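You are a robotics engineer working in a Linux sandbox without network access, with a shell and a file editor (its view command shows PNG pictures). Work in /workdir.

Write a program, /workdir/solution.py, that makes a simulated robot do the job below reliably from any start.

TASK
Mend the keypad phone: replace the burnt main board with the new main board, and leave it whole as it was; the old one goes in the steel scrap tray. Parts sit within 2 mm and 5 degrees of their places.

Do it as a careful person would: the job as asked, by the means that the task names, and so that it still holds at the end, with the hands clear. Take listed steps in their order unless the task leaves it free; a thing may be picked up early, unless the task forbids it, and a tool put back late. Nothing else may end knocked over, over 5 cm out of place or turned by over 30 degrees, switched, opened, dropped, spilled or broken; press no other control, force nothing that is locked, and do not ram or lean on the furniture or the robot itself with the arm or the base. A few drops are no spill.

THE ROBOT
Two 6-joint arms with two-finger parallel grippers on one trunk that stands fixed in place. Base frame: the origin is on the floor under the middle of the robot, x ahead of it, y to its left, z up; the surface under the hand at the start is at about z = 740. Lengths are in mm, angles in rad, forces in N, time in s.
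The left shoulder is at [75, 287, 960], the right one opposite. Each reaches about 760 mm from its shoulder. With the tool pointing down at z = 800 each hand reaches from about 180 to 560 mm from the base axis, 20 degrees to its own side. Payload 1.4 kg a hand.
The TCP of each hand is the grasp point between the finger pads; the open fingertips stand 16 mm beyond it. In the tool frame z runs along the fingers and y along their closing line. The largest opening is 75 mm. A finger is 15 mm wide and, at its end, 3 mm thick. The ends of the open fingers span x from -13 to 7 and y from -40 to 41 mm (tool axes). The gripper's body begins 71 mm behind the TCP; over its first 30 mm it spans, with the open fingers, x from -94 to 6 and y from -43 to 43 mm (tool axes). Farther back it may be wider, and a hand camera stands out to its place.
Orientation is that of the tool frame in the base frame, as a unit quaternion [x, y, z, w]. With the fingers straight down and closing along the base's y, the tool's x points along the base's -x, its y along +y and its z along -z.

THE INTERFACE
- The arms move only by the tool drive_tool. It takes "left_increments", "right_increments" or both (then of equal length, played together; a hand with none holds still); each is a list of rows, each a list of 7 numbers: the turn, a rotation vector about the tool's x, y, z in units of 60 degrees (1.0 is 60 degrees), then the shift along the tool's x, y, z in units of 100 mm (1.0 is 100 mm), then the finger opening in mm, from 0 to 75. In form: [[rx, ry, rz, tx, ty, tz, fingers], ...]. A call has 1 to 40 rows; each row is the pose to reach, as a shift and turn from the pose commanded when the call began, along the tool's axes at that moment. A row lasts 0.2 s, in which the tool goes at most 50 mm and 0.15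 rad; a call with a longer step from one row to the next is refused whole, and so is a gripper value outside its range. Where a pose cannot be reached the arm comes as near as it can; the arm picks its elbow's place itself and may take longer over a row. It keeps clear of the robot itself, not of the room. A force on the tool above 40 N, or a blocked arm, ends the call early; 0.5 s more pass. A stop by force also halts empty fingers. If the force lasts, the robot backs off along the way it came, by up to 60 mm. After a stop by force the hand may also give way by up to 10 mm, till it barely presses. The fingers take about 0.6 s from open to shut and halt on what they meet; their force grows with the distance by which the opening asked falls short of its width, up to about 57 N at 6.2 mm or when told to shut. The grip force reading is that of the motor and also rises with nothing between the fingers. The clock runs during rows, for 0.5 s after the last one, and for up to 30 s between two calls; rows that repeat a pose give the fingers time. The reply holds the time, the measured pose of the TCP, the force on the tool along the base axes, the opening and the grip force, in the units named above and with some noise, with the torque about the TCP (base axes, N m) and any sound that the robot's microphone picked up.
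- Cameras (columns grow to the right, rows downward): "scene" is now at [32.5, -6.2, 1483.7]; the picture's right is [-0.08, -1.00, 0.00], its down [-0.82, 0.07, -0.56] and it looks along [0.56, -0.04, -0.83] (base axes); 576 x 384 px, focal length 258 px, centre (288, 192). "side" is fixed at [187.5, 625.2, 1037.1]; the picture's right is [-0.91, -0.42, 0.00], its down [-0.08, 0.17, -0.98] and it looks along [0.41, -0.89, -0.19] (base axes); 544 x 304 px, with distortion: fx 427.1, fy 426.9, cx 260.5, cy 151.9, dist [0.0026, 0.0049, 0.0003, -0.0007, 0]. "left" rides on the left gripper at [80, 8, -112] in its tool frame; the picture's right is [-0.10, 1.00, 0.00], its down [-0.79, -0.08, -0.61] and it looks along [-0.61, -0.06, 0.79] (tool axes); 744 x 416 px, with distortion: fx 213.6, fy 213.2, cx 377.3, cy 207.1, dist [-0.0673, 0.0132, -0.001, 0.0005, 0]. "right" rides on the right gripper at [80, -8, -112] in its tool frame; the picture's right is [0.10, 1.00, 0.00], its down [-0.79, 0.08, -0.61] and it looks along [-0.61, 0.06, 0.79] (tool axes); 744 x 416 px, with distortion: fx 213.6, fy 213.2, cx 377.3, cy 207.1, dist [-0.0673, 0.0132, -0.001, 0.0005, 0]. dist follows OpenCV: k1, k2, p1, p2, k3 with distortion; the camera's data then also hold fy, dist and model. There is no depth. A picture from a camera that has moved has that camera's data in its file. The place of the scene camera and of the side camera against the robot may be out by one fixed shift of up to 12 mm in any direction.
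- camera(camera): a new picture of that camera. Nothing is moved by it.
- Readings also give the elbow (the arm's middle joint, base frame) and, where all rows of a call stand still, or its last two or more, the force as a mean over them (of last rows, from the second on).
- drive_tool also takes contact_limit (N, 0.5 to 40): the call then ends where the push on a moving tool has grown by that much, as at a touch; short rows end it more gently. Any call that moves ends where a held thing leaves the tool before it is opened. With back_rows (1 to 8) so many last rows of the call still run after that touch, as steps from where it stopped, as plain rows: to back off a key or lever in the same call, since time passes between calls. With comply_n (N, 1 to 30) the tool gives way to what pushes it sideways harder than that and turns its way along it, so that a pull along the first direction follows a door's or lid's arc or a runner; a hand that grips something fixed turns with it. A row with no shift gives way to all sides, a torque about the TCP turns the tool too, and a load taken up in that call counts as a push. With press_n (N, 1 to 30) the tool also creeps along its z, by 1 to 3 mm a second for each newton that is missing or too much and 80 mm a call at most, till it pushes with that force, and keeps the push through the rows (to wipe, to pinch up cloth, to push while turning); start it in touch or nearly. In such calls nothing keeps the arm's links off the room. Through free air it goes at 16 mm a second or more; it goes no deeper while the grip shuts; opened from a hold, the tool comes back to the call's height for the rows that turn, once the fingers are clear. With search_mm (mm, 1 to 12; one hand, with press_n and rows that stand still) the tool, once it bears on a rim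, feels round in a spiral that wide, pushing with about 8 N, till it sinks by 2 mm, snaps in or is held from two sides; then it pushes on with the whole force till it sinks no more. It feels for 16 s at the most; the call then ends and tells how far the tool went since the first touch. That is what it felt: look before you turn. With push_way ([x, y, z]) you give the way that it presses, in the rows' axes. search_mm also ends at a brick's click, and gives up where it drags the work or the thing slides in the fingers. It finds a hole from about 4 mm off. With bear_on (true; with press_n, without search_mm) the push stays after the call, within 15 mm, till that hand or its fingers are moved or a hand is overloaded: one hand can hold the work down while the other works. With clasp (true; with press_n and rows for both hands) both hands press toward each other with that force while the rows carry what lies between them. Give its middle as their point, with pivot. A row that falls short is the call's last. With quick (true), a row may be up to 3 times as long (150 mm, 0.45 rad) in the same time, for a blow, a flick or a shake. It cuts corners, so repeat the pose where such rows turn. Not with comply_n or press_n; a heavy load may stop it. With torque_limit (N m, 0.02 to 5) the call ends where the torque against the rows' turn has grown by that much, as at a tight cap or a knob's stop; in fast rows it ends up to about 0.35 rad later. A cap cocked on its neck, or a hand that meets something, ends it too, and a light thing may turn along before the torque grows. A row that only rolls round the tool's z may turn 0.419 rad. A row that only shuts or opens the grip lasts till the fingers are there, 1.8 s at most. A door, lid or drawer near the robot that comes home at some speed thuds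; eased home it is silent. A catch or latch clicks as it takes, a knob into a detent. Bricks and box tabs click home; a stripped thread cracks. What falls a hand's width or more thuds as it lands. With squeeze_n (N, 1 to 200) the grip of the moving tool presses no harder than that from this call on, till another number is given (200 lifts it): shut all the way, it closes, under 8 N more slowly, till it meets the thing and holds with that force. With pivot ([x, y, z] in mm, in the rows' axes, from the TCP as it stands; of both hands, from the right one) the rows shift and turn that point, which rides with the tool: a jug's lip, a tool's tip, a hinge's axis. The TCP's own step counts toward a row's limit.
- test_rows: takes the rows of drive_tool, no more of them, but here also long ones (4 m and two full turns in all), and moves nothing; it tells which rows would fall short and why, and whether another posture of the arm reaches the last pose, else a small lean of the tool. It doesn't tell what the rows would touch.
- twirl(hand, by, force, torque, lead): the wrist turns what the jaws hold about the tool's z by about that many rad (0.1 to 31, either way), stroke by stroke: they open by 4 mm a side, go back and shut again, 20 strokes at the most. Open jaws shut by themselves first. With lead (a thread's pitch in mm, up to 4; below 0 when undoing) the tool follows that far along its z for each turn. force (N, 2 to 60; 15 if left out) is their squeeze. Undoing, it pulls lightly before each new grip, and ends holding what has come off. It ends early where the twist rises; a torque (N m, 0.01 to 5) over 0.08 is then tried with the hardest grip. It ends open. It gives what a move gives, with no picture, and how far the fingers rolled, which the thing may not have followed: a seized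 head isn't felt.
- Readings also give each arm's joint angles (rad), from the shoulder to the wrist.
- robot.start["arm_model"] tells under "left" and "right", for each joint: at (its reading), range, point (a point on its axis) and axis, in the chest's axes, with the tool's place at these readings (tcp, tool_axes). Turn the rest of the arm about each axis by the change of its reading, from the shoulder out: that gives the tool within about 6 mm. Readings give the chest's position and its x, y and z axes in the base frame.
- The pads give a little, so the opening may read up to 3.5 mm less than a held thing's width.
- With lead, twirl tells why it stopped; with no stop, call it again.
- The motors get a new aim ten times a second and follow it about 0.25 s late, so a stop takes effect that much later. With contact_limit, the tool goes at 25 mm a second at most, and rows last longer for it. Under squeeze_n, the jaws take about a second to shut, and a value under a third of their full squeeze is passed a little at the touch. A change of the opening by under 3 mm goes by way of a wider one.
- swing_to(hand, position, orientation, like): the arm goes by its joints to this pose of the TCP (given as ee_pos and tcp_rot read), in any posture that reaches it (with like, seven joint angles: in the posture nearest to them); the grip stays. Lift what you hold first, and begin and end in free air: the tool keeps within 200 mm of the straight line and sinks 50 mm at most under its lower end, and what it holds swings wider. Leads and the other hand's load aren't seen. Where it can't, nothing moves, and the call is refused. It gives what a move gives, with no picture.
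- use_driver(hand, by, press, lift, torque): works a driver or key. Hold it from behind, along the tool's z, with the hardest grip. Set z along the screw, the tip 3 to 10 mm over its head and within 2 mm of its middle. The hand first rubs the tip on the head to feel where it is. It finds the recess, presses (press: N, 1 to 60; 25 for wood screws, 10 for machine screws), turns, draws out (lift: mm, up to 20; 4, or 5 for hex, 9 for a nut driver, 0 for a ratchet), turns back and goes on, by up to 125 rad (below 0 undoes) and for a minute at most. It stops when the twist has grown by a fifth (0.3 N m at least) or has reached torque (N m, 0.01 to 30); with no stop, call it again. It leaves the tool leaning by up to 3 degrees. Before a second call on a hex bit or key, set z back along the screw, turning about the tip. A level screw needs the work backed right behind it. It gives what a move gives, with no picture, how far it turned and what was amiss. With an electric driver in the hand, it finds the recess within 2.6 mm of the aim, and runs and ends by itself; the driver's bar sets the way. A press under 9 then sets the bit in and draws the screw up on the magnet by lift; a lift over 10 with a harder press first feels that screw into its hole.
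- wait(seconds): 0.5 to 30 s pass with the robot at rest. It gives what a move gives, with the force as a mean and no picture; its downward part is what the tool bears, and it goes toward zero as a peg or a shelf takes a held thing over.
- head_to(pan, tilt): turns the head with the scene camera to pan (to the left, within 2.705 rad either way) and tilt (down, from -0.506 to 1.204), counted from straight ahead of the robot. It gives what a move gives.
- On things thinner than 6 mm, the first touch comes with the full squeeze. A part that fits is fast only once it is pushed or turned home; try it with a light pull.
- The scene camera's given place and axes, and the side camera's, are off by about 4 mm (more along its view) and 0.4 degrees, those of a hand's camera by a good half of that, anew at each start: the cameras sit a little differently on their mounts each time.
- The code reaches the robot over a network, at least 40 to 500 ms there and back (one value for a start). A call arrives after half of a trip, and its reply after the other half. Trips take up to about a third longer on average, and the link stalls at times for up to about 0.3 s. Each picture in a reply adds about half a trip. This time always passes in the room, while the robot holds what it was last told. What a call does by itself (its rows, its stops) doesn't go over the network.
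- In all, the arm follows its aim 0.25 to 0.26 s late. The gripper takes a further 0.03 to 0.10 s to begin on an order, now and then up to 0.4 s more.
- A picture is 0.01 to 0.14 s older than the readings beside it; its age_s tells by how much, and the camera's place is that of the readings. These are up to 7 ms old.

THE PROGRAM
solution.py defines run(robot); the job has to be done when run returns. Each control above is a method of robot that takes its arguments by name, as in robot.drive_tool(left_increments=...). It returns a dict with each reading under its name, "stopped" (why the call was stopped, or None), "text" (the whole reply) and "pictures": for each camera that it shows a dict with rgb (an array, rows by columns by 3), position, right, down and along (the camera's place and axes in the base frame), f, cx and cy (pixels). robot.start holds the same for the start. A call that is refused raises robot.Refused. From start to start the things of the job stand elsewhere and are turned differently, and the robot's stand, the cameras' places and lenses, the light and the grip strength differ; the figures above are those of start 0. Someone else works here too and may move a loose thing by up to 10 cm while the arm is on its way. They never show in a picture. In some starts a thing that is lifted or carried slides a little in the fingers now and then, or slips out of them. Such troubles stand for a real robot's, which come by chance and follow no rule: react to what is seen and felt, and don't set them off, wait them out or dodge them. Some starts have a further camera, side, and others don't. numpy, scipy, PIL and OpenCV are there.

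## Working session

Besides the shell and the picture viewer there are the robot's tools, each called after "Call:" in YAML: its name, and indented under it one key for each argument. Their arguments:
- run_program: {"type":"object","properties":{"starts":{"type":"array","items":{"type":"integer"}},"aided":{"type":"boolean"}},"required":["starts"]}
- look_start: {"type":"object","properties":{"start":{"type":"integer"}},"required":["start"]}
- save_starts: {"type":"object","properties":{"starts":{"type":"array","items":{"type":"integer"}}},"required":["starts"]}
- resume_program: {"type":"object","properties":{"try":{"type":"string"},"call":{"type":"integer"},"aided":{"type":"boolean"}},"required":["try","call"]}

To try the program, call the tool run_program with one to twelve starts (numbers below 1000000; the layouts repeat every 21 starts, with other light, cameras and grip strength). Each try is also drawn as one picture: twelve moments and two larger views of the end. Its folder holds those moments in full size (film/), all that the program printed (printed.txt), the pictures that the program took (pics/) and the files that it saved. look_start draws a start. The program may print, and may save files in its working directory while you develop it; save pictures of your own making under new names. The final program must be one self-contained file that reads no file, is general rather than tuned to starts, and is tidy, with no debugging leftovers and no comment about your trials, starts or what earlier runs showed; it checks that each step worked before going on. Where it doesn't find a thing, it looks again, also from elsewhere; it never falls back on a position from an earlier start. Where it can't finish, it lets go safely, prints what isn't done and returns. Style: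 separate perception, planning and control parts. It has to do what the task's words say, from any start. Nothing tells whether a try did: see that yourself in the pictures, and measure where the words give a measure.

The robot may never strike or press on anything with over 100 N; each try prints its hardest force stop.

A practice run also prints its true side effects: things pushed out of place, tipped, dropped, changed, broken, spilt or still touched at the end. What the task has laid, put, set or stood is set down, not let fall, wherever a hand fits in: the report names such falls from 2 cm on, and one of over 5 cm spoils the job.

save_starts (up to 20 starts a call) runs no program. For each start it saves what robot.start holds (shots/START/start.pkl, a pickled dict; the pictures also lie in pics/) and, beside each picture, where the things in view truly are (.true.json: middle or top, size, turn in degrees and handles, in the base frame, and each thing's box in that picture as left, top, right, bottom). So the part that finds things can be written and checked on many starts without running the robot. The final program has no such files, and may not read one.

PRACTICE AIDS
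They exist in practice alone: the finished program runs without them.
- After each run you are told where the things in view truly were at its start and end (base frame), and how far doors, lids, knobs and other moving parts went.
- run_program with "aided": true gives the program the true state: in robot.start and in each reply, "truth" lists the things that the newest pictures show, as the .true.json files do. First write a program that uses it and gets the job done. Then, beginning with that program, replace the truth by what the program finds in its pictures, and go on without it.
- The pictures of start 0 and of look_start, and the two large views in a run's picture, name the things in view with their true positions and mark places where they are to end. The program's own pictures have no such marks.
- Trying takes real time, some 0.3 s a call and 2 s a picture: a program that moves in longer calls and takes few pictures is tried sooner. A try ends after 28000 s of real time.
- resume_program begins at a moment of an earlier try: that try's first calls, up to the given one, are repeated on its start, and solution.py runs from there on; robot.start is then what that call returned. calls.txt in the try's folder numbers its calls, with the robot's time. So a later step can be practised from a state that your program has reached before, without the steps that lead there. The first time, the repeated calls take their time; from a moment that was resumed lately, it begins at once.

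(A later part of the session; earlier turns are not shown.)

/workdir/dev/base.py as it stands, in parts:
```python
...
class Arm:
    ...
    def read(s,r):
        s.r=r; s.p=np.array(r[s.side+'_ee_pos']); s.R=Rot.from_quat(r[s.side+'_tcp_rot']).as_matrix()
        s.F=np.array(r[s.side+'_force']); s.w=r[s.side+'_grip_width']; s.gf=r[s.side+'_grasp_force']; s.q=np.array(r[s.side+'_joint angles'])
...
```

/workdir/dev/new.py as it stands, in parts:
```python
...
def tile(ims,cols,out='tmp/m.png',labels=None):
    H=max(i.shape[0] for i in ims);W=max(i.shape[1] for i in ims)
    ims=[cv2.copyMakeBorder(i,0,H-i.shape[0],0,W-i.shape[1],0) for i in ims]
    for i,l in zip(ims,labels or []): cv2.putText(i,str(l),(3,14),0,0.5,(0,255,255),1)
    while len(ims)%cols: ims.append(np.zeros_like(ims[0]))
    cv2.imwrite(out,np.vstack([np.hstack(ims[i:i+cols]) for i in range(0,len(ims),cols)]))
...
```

Call:
run_program:
  starts: [20,41,46,47,48,49,50,51,52,53,54,55]

```text
start 20: the program ran to its end; ended at 362 s after 181 calls; force stops 0; side effects: none; picture: runs/035_start20/film.png
truly, at the start (base frame, mm): new main board middle [478.0, 83.0, 758.0], turned -71.0 degrees; front shell middle [507.0, -85.0, 769.0], turned -90.0 degrees; red back cover middle [507.0, -85.0, 776.0], turned -90.0 degrees; scrap top [512.0, -280.0, 746.0], turned -90.0 degrees; parts stand middle [478.0, 83.0, 748.0], turned -71.0 degrees; steel scrap tray middle [512.0, -280.0, 751.0], turned -90.0 degrees; blue main board middle [538.0, 277.0, 755.0], turned -90.0 degrees; parts stand middle [625.0, -255.0, 748.0], turned -90.0 degrees; black phone battery middle [538.0, 359.0, 757.0], turned -90.0 degrees; white speaker cover middle [612.0, 289.0, 752.0],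 turned -90.0 degrees; parts stand middle [610.0, 325.0, 748.0], turned -90.0 degrees; grey board cover middle [612.0, 355.0, 753.0], turned -90.0 degrees
truly, at the end (base frame, mm): new main board middle [507.0, -85.0, 775.0], turned -90.0 degrees; blue phone battery middle [507.0, -97.0, 777.0], turned -90.0 degrees; front shell middle [507.0, -85.0, 769.0], turned -90.0 degrees; red back cover middle [507.0, -85.0, 776.0], turned -90.0 degrees; burnt main board middle [515.0, -281.0, 750.0], turned -90.0 degrees; scrap top [512.0, -280.0, 746.0], turned -90.0 degrees; steel scrap tray middle [512.0, -280.0, 751.0], turned -90.0 degrees; blue main board middle [538.0, 277.0, 755.0], turned -90.0 degrees; black phone battery middle [538.0, 359.0, 757.0], turned -90.0 degrees; parts stand middle [478.0, 83.0, 748.0], turned -71.0 degrees
Done: find the phone, the new board and the tray.
Done: take off the back cover.
Done: take off the battery.
Done: take off the middle frame.
Done: put the burnt board in the scrap tray.
Done: fit the new board.
Done: fit the middle frame.
Done: fit the battery.
Done: fit the back cover.

start 41: the program ran to its end; ended at 290 s after 153 calls; force stops 0; side effects: none; picture: runs/035_start41/film.png
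truly, at the start (base frame, mm): new main board middle [478.0, 83.0, 758.0], turned -71.0 degrees; front shell middle [507.0, -85.0, 769.0], turned -90.0 degrees; red back cover middle [507.0, -85.0, 776.0], turned -90.0 degrees; scrap top [512.0, -280.0, 746.0], turned -90.0 degrees; parts stand middle [478.0, 83.0, 748.0], turned -71.0 degrees; blue main board middle [538.0, 277.0, 755.0], turned -90.0 degrees; steel scrap tray middle [512.0, -280.0, 751.0], turned -90.0 degrees; black phone battery middle [538.0, 359.0, 757.0], turned -90.0 degrees; white speaker cover middle [612.0, 289.0, 752.0], turned -90.0 degrees; parts stand middle [610.0, 325.0, 748.0], turned -90.0 degrees; parts stand middle [625.0, -255.0, 748.0], turned -90.0 degrees; grey board cover middle [612.0, 355.0, 753.0], turned -90.0 degrees
truly, at the end (base frame, mm): new main board middle [507.0, -85.0, 775.0], turned -90.0 degrees; blue phone battery middle [507.0, -97.0, 777.0], turned -90.0 degrees; front shell middle [507.0, -85.0, 769.0], turned -90.0 degrees; red back cover middle [507.0, -85.0, 776.0], turned -90.0 degrees; burnt main board middle [514.0, -281.0, 750.0], turned -90.0 degrees; scrap top [512.0, -280.0, 746.0], turned -90.0 degrees; steel scrap tray middle [512.0, -280.0, 751.0], turned -90.0 degrees; blue main board middle [538.0, 277.0, 755.0], turned -90.0 degrees; black phone battery middle [538.0, 359.0, 757.0], turned -90.0 degrees; parts stand middle [478.0, 83.0, 748.0], turned -71.0 degrees
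Done: find the phone, the new board and the tray.
Done: take off the back cover.
Done: take off the battery.
Done: take off the middle frame.
Done: put the burnt board in the scrap tray.
Done: fit the new board.
Done: fit the middle frame.
Done: fit the battery.
Done: fit the back cover.

start 46: the program ran to its end; ended at 338 s after 171 calls; force stops 0; side effects: none; picture: runs/035_start46/film.png
truly, at the start (base frame, mm): new main board middle [584.0, 199.0, 758.0], turned -73.0 degrees; front shell middle [507.0, 15.0, 769.0], turned -90.0 degrees; red back cover middle [507.0, 15.0, 776.0], turned -90.0 degrees; scrap top [512.0, -180.0, 746.0], turned -90.0 degrees; parts stand middle [584.0, 199.0, 748.0], turned -73.0 degrees; steel scrap tray middle [512.0, -180.0, 751.0], turned -90.0 degrees; blue main board middle [538.0, 377.0, 755.0], turned -90.0 degrees
truly, at the end (base frame, mm): new main board middle [507.0, 15.0, 775.0], turned -90.0 degrees; front shell middle [507.0, 15.0, 769.0], turned -90.0 degrees; red back cover middle [507.0, 15.0, 776.0], turned -90.0 degrees; burnt main board middle [516.0, -184.0, 750.0], turned -90.0 degrees; scrap top [512.0, -180.0, 746.0], turned -90.0 degrees; steel scrap tray middle [512.0, -180.0, 751.0], turned -90.0 degrees; blue main board middle [538.0, 377.0, 755.0], turned -90.0 degrees; black phone battery middle [538.0, 459.0, 757.0], turned -90.0 degrees
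Done: find the phone, the new board and the tray.
Done: take off the back cover.
Done: take off the battery.
Done: take off the middle frame.
Done: put the burnt board in the scrap tray.
Done: fit the new board.
Done: fit the middle frame.
Done: fit the battery.
Done: fit the back cover.

start 47: the program ran to its end; ended at 299 s after 151 calls; force stops 0; side effects: none; picture: runs/035_start47/film.png
truly, at the start (base frame, mm): new main board middle [479.0, 274.0, 758.0], turned -94.0 degrees; front shell middle [507.0, 115.0, 769.0], turned -90.0 degrees; red back cover middle [507.0, 115.0, 776.0], turned -90.0 degrees; scrap top [512.0, -80.0, 746.0], turned -90.0 degrees; parts stand middle [479.0, 274.0, 748.0], turned -94.0 degrees; steel scrap tray middle [512.0, -80.0, 751.0], turned -90.0 degrees; blue main board middle [538.0, 477.0, 755.0], turned -90.0 degrees; black phone battery middle [538.0, 559.0, 757.0], turned -90.0 degrees; white speaker cover middle [612.0, 489.0, 752.0], turned -90.0 degrees; parts stand middle [610.0, 525.0, 748.0], turned -90.0 degrees; parts stand middle [625.0, -55.0, 748.0], turned -90.0 degrees; grey board cover middle [612.0, 555.0, 753.0], turned -90.0 degrees
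truly, at the end (base frame, mm): new main board middle [507.0, 115.0, 775.0], turned -90.0 degrees; front shell middle [507.0, 115.0, 769.0], turned -90.0 degrees; red back cover middle [507.0, 115.0, 776.0], turned -90.0 degrees; burnt main board middle [514.0, -81.0, 750.0], turned -91.0 degrees; scrap top [512.0, -80.0, 746.0], turned -90.0 degrees; parts stand middle [479.0, 274.0, 748.0], turned -94.0 degrees; blue main board middle [538.0, 477.0, 755.0], turned -90.0 degrees; steel scrap tray middle [512.0, -80.0, 751.0], turned -90.0 degrees
Done: find the phone, the new board and the tray.
Done: take off the back cover.
Done: take off the battery.
Done: take off the middle frame.
Done: put the burnt board in the scrap tray.
Done: fit the new board.
Done: fit the middle frame.
Done: fit the battery.
Done: fit the back cover.

start 48: the program ran to its end; ended at 442 s after 201 calls; force stops 0; side effects: none; picture: runs/035_start48/film.png
truly, at the start (base frame, mm): new main board middle [460.0, 221.0, 758.0], turned -108.0 degrees; front shell middle [507.0, 15.0, 769.0], turned -90.0 degrees; red back cover middle [507.0, 15.0, 776.0], turned -90.0 degrees; scrap top [512.0, -180.0, 746.0], turned -90.0 degrees; parts stand middle [460.0, 221.0, 748.0], turned -108.0 degrees; steel scrap tray middle [512.0, -180.0, 751.0], turned -90.0 degrees; parts stand middle [625.0, -155.0, 748.0], turned -90.0 degrees; blue main board middle [538.0, 377.0, 755.0], turned -90.0 degrees
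truly, at the end (base frame, mm): new main board middle [507.0, 15.0, 775.0], turned -90.0 degrees; front shell middle [507.0, 15.0, 769.0], turned -90.0 degrees; red back cover middle [507.0, 15.0, 776.0], turned -90.0 degrees; burnt main board middle [516.0, -181.0, 750.0], turned -91.0 degrees; scrap top [512.0, -180.0, 746.0], turned -90.0 degrees; parts stand middle [460.0, 221.0, 748.0], turned -108.0 degrees; steel scrap tray middle [512.0, -180.0, 751.0], turned -90.0 degrees; blue main board middle [538.0, 377.0, 755.0], turned -90.0 degrees; black phone battery middle [538.0, 459.0, 757.0], turned -90.0 degrees
Done: find the phone, the new board and the tray.
Done: take off the back cover.
Done: take off the battery.
Done: take off the middle frame.
Done: put the burnt board in the scrap tray.
Done: fit the new board.
Done: fit the middle frame.
Done: fit the battery.
Done: fit the back cover.

start 49: the program ran to its end; ended at 431 s after 181 calls; force stops 0; side effects: none; picture: runs/035_start49/film.png
truly, at the start (base frame, mm): new main board middle [504.0, 222.0, 758.0], turned -96.0 degrees; front shell middle [507.0, 15.0, 769.0], turned -90.0 degrees; red back cover middle [507.0, 15.0, 776.0], turned -90.0 degrees; scrap top [512.0, -180.0, 746.0], turned -90.0 degrees; parts stand middle [504.0, 222.0, 748.0], turned -96.0 degrees; steel scrap tray middle [512.0, -180.0, 751.0], turned -90.0 degrees; blue main board middle [538.0, 377.0, 755.0], turned -90.0 degrees
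truly, at the end (base frame, mm): new main board middle [507.0, 15.0, 775.0], turned -90.0 degrees; front shell middle [507.0, 15.0, 769.0], turned -90.0 degrees; red back cover middle [507.0, 15.0, 776.0], turned -90.0 degrees; burnt main board middle [520.0, -181.0, 750.0], turned -91.0 degrees; scrap top [512.0, -180.0, 746.0], turned -90.0 degrees; parts stand middle [504.0, 222.0, 748.0], turned -96.0 degrees; steel scrap tray middle [512.0, -180.0, 751.0], turned -90.0 degrees; blue main board middle [538.0, 377.0, 755.0], turned -90.0 degrees; black phone battery middle [538.0, 459.0, 757.0], turned -90.0 degrees
Done: find the phone, the new board and the tray.
Done: take off the back cover.
Done: take off the battery.
Done: take off the middle frame.
Done: put the burnt board in the scrap tray.
Done: fit the new board.
Done: fit the middle frame.
Setback: the battery is not seen where it should be.
Done: fit the battery.
Done: fit the back cover.

start 50: the program ran to its end; ended at 300 s after 156 calls; force stops 0; side effects: none; picture: runs/035_start50/film.png
truly, at the start (base frame, mm): new main board middle [465.0, 322.0, 758.0], turned -94.0 degrees; front shell middle [507.0, 115.0, 769.0], turned -90.0 degrees; red back cover middle [507.0, 115.0, 776.0], turned -90.0 degrees; scrap top [512.0, -80.0, 746.0], turned -90.0 degrees; parts stand middle [465.0, 322.0, 748.0], turned -94.0 degrees; steel scrap tray middle [512.0, -80.0, 751.0], turned -90.0 degrees; blue main board middle [538.0, 477.0, 755.0], turned -90.0 degrees; parts stand middle [625.0, -55.0, 748.0], turned -90.0 degrees; white speaker cover middle [612.0, 489.0, 752.0], turned -90.0 degrees; black phone battery middle [538.0, 559.0, 757.0], turned -90.0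 degrees
truly, at the end (base frame, mm): new main board middle [507.0, 115.0, 775.0], turned -90.0 degrees; front shell middle [507.0, 115.0, 769.0], turned -90.0 degrees; red back cover middle [507.0, 115.0, 776.0], turned -90.0 degrees; burnt main board middle [514.0, -83.0, 750.0], turned -91.0 degrees; scrap top [512.0, -80.0, 746.0], turned -90.0 degrees; parts stand middle [465.0, 322.0, 748.0], turned -94.0 degrees; steel scrap tray middle [512.0, -80.0, 751.0], turned -90.0 degrees; blue main board middle [538.0, 477.0, 755.0], turned -90.0 degrees
Done: find the phone, the new board and the tray.
Done: take off the back cover.
Done: take off the battery.
Done: take off the middle frame.
Done: put the burnt board in the scrap tray.
Done: fit the new board.
Done: fit the middle frame.
Done: fit the battery.
Done: fit the back cover.

start 51: the program ran to its end; ended at 315 s after 145 calls; force stops 0; side effects: none; picture: runs/035_start51/film.png
truly, at the start (base frame, mm): new main board middle [521.0, 347.0, 758.0], turned -57.0 degrees; front shell middle [507.0, 115.0, 769.0], turned -90.0 degrees; red back cover middle [507.0, 115.0, 776.0], turned -90.0 degrees; scrap top [512.0, -80.0, 746.0], turned -90.0 degrees; parts stand middle [521.0, 347.0, 748.0], turned -57.0 degrees; steel scrap tray middle [512.0, -80.0, 751.0], turned -90.0 degrees; blue main board middle [538.0, 477.0, 755.0], turned -90.0 degrees; parts stand middle [625.0, -55.0, 748.0], turned -90.0 degrees; white speaker cover middle [612.0, 489.0, 752.0], turned -90.0 degrees; black phone battery middle [538.0, 559.0, 757.0], turned -90.0 degrees; parts stand middle [610.0, 525.0, 748.0], turned -90.0 degrees
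truly, at the end (base frame, mm): new main board middle [507.0, 115.0, 775.0], turned -90.0 degrees; front shell middle [507.0, 115.0, 769.0], turned -90.0 degrees; red back cover middle [507.0, 115.0, 776.0], turned -90.0 degrees; burnt main board middle [513.0, -83.0, 750.0], turned -91.0 degrees; scrap top [512.0, -80.0, 746.0], turned -90.0 degrees; parts stand middle [521.0, 347.0, 748.0], turned -57.0 degrees; blue main board middle [538.0, 477.0, 755.0], turned -90.0 degrees; steel scrap tray middle [512.0, -80.0, 751.0], turned -90.0 degrees
Done: find the phone, the new board and the tray.
Done: take off the back cover.
Done: take off the battery.
Done: take off the middle frame.
Done: put the burnt board in the scrap tray.
Done: fit the new board.
Done: fit the middle frame.
Done: fit the battery.
Done: fit the back cover.

start 52: the program ran to its end; ended at 295 s after 146 calls; force stops 0; side effects: none; picture: runs/035_start52/film.png
truly, at the start (base frame, mm): new main board middle [574.0, 290.0, 758.0], turned -66.0 degrees; front shell middle [507.0, 65.0, 769.0], turned -90.0 degrees; red back cover middle [507.0, 65.0, 776.0], turned -90.0 degrees; scrap top [512.0, -130.0, 746.0], turned -90.0 degrees; steel scrap tray middle [512.0, -130.0, 751.0], turned -90.0 degrees; parts stand middle [625.0, -105.0, 748.0], turned -90.0 degrees; parts stand middle [574.0, 290.0, 748.0], turned -66.0 degrees; blue main board middle [538.0, 427.0, 755.0], turned -90.0 degrees
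truly, at the end (base frame, mm): new main board middle [507.0, 65.0, 775.0], turned -90.0 degrees; front shell middle [507.0, 65.0, 769.0], turned -90.0 degrees; red back cover middle [507.0, 65.0, 776.0], turned -90.0 degrees; burnt main board middle [517.0, -134.0, 750.0], turned -91.0 degrees; scrap top [512.0, -130.0, 746.0], turned -90.0 degrees; steel scrap tray middle [512.0, -130.0, 751.0], turned -90.0 degrees; blue main board middle [538.0, 427.0, 755.0], turned -90.0 degrees; parts stand middle [574.0, 290.0, 748.0], turned -66.0 degrees; black phone battery middle [538.0, 509.0, 757.0], turned -90.0 degrees
Done: find the phone, the new board and the tray.
Done: take off the back cover.
Done: take off the battery.
Done: take off the middle frame.
Done: put the burnt board in the scrap tray.
Done: fit the new board.
Done: fit the middle frame.
Done: fit the battery.
Done: fit the back cover.

start 53: the program ran to its end; ended at 324 s after 167 calls; force stops 0; side effects: none; picture: runs/035_start53/film.png
truly, at the start (base frame, mm): new main board middle [460.0, 248.0, 758.0], turned -66.0 degrees; front shell middle [507.0, 15.0, 769.0], turned -90.0 degrees; red back cover middle [507.0, 15.0, 776.0], turned -90.0 degrees; scrap top [512.0, -180.0, 746.0], turned -90.0 degrees; steel scrap tray middle [512.0, -180.0, 751.0], turned -90.0 degrees; parts stand middle [460.0, 248.0, 748.0], turned -66.0 degrees
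truly, at the end (base frame, mm): new main board middle [507.0, 15.0, 775.0], turned -90.0 degrees; front shell middle [507.0, 15.0, 769.0], turned -90.0 degrees; red back cover middle [507.0, 15.0, 776.0], turned -90.0 degrees; burnt main board middle [520.0, -181.0, 750.0], turned -91.0 degrees; scrap top [512.0, -180.0, 746.0], turned -90.0 degrees; parts stand middle [460.0, 248.0, 748.0], turned -66.0 degrees; steel scrap tray middle [512.0, -180.0, 751.0], turned -90.0 degrees; blue main board middle [538.0, 377.0, 755.0], turned -90.0 degrees; black phone battery middle [538.0, 459.0, 757.0], turned -90.0 degrees
Done: find the phone, the new board and the tray.
Done: take off the back cover.
Done: take off the battery.
Done: take off the middle frame.
Done: put the burnt board in the scrap tray.
Done: fit the new board.
Done: fit the middle frame.
Done: fit the battery.
Done: fit the back cover.

start 54: the program ran to its end; ended at 270 s after 146 calls; force stops 0; side effects: none; picture: runs/035_start54/film.png
truly, at the start (base frame, mm): new main board middle [609.0, 240.0, 758.0], turned -96.0 degrees; front shell middle [507.0, 65.0, 769.0], turned -90.0 degrees; red back cover middle [507.0, 65.0, 776.0], turned -90.0 degrees; scrap top [512.0, -130.0, 746.0], turned -90.0 degrees; steel scrap tray middle [512.0, -130.0, 751.0], turned -90.0 degrees; parts stand middle [609.0, 240.0, 748.0], turned -96.0 degrees; parts stand middle [625.0, -105.0, 748.0], turned -90.0 degrees; blue main board middle [538.0, 427.0, 755.0], turned -90.0 degrees
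truly, at the end (base frame, mm): new main board middle [507.0, 65.0, 775.0], turned -90.0 degrees; front shell middle [507.0, 65.0, 769.0], turned -90.0 degrees; red back cover middle [507.0, 65.0, 776.0], turned -90.0 degrees; burnt main board middle [515.0, -133.0, 750.0], turned -91.0 degrees; scrap top [512.0, -130.0, 746.0], turned -90.0 degrees; blue main board middle [538.0, 427.0, 755.0], turned -90.0 degrees; steel scrap tray middle [512.0, -130.0, 751.0], turned -90.0 degrees; black phone battery middle [538.0, 509.0, 757.0], turned -90.0 degrees
Done: find the phone, the new board and the tray.
Done: take off the back cover.
Done: take off the battery.
Done: take off the middle frame.
Done: put the burnt board in the scrap tray.
Done: fit the new board.
Done: fit the middle frame.
Done: fit the battery.
Done: fit the back cover.

start 55: the program ran to its end; ended at 387 s after 175 calls; force stops 0; side effects: none; picture: runs/035_start55/film.png
truly, at the start (base frame, mm): new main board middle [576.0, 193.0, 758.0], turned -94.0 degrees; front shell middle [507.0, 15.0, 769.0], turned -90.0 degrees; red back cover middle [507.0, 15.0, 776.0], turned -90.0 degrees; scrap top [512.0, -180.0, 746.0], turned -90.0 degrees; steel scrap tray middle [512.0, -180.0, 751.0], turned -90.0 degrees; parts stand middle [576.0, 193.0, 748.0], turned -94.0 degrees; parts stand middle [625.0, -155.0, 748.0], turned -90.0 degrees; blue main board middle [538.0, 377.0, 755.0], turned -90.0 degrees
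truly, at the end (base frame, mm): new main board middle [507.0, 15.0, 775.0], turned -90.0 degrees; front shell middle [507.0, 15.0, 769.0], turned -90.0 degrees; red back cover middle [507.0, 15.0, 776.0], turned -90.0 degrees; burnt main board middle [519.0, -181.0, 750.0], turned -90.0 degrees; scrap top [512.0, -180.0, 746.0], turned -90.0 degrees; steel scrap tray middle [512.0, -180.0, 751.0], turned -90.0 degrees; blue main board middle [538.0, 377.0, 755.0], turned -90.0 degrees; black phone battery middle [538.0, 459.0, 757.0], turned -90.0 degrees; parts stand middle [576.0, 193.0, 748.0], turned -94.0 degrees
Done: find the phone, the new board and the tray.
Done: take off the back cover.
Done: take off the battery.
Done: take off the middle frame.
Done: put the burnt board in the scrap tray.
Done: fit the new board.
Done: fit the middle frame.
Done: fit the battery.
Done: fit the back cover.
```

```bash
cd /workdir; cat src/[a-e]_*.py | cmp - solution.py && echo "solution.py == src"; cmp solution.py runs/035_start55/solution.py && echo "solution.py == version of run 035"
for s in 20 41 46 47 48 49 50 51 52 53 54 55; do echo -n "$s: "; grep -c "^Done" runs/035_start$s/printed.txt | tr '\n' ' '; grep -v "^Done" runs/035_start$s/printed.txt | tr '\n' ' '; echo; done; ls runs/035_start49 runs/035_start49/film; ls runs/035_start49/pics | wc -l; tail -5 runs/035_start49/calls.txt | cut -c1-200; grep -nE "open\(|pickle|import os|truth|start [0-9]|run [0-9]" solution.py
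```

```text
solution.py == src
solution.py == version of run 035
20: 9 
41: 9 
46: 9 
47: 9 
48: 9 
49: 9 Setback: the battery is not seen where it should be. 
50: 9 
51: 9 
52: 9 
53: 9 
54: 9 
55: 9 
runs/035_start49:
calls.txt
film
film.png
pics
printed.txt
solution.py

runs/035_start49/film:
00_0s.png
01_21s.png
02_41s.png
03_68s.png
04_98s.png
05_119s.png
06_151s.png
07_183s.png
08_235s.png
09_300s.png
10_362s.png
11_431s.png
124
177 421.1 s drive_tool
178 422.4 s drive_tool
179 424.6 s drive_tool
180 425.8 s drive_tool
181 430.4 s drive_tool
```

View /workdir/runs/035_start49/film.png

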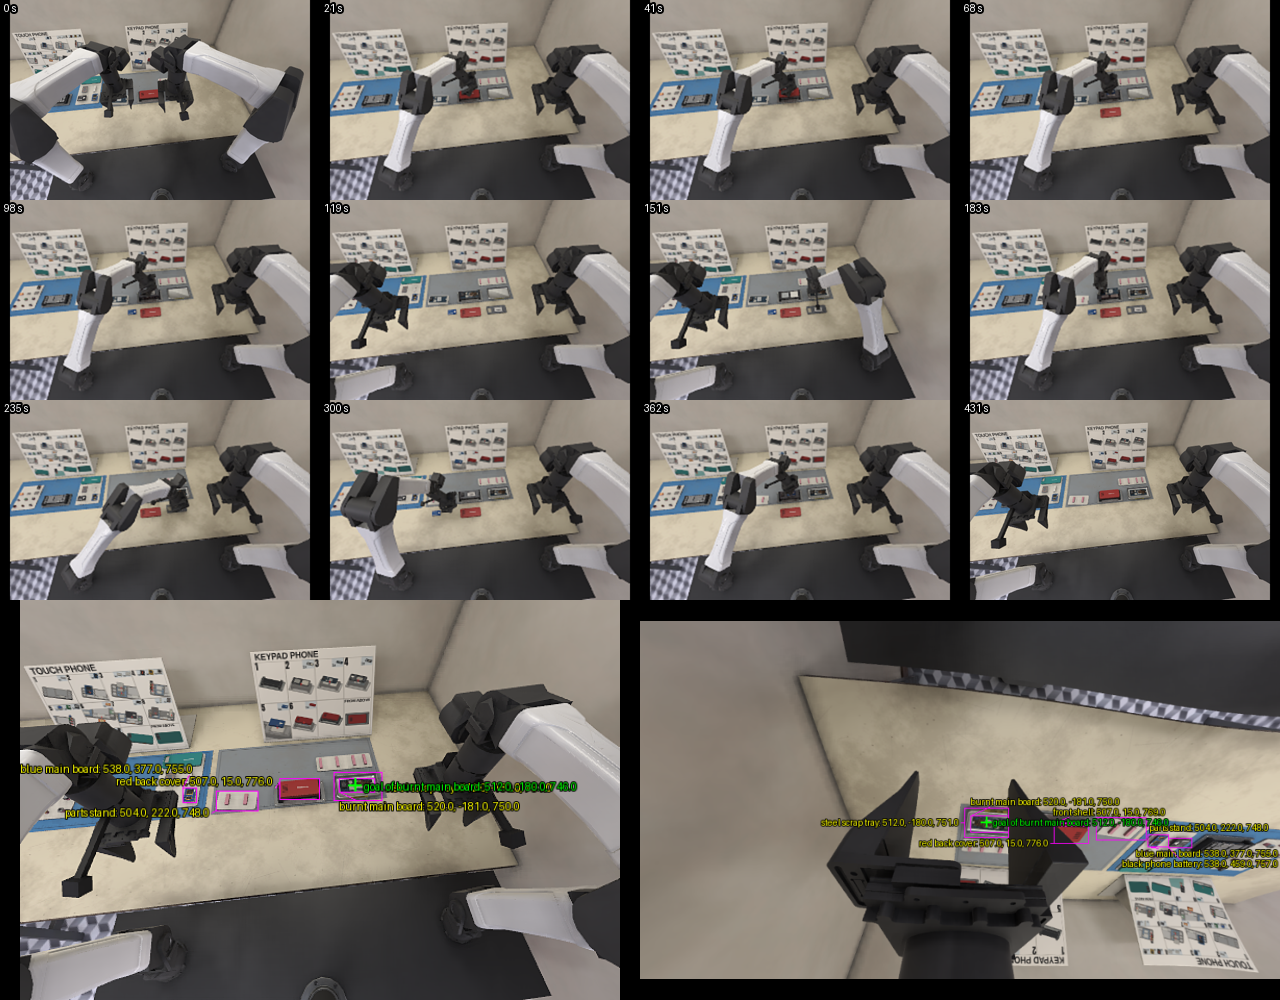

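```bash
cd /workdir; cat > tmp/t_end.py <<'E'
exec(open('dev/new.py').read())
ims=[];labels=[]
for s in (20,41,46,47,48,49,50,51,52,53,54,55):
    fs=[f for f in sorted(glob.glob(f'runs/035_start{s}/pics/*.png')) if 'scene' not in f and 'side' not in f]
    crop=lambda f: cv2.imread(f)[::-1,::-1][170:400,232:502]
    def red(f):
        c=crop(f)[40:,85:185].astype(int); return ((c[...,2]-c[...,1]>45)&(c[...,2]-c[...,0]>35)).mean()
    before=next(f for f in fs[::-1] if red(f)<0.08)
    for f in (before,fs[-1]): ims.append((255*(crop(f)/255)**0.7).astype(np.uint8)); labels.append(s)
tile(ims,6,labels=labels)
a=[cv2.resize(cv2.imread(f'runs/035_start49/film/{n}.png')[130:290,170:420],None,fx=2,fy=2) for n in('05_119s','08_235s','09_300s')]
tile(a,3,out='tmp/m2.png',labels=['119 s','235 s','300 s'])
E
python3 tmp/t_end.py
```

```text
(no output)
```

View /workdir/tmp/m.png

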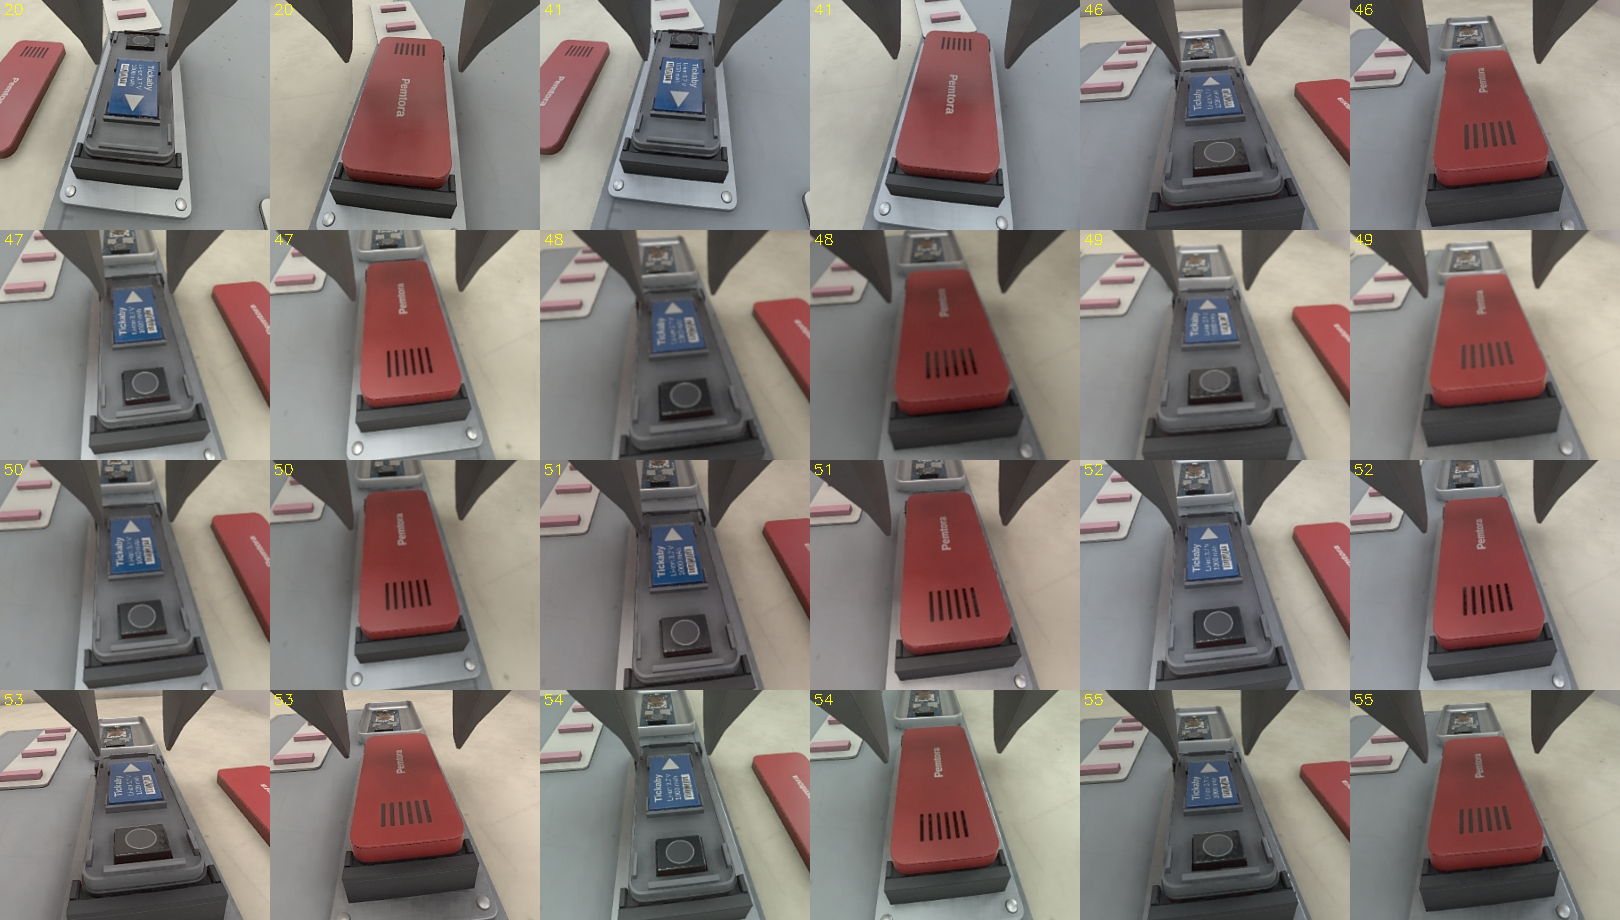

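View /workdir/tmp/m2.png

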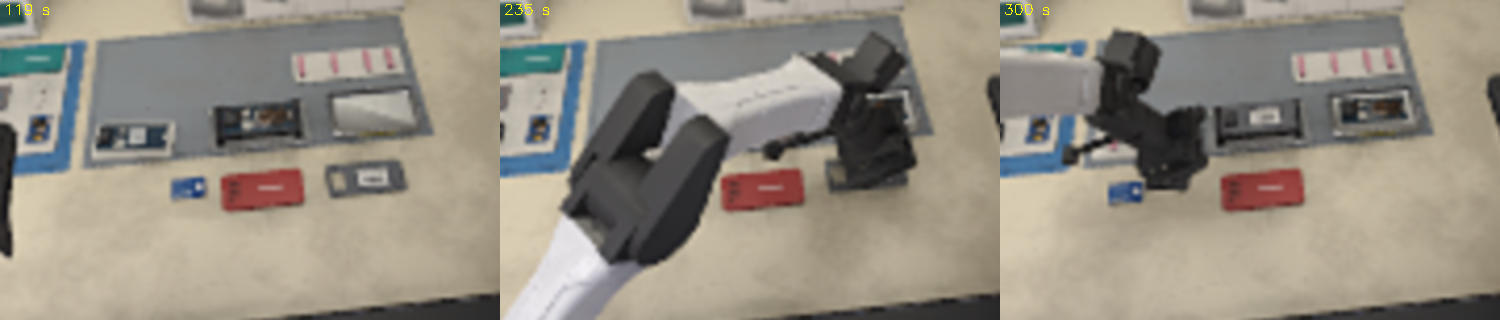

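```bash
cd /workdir; grep -v "search" runs/034_start17/log.txt | grep -A8 "drop back" | cut -c1-160; cmp solution.py runs/035_start20/solution.py && echo unchanged
```

```text
> drop back cover 483 [493.1 19.4 792.4]
Setback: the back cover left the fingers.
    grip back cover left lean 15 ease 0.95
  #43 inspect COV 0.56 j4.1/0.7 at[432.1 19.4 741.9] y-90 t1.4 tips[-4.3 0.4 38.8 39.3] T[416, 12, 746] -89/180
Setback: the back cover is not seen where it should be.
    grip back cover left lean 15 ease 0.95
  #71 inspect COV 0.56 j5.0/1.1 at[430.8 18.1 742.8] y-90 t1.4 tips[-3.4 0.8 39.1 39.3] T[416, 12, 746] -89/180
Setback: the back cover is not seen where it should be.
    grip back cover left lean 15 ease 0.95
unchanged
```

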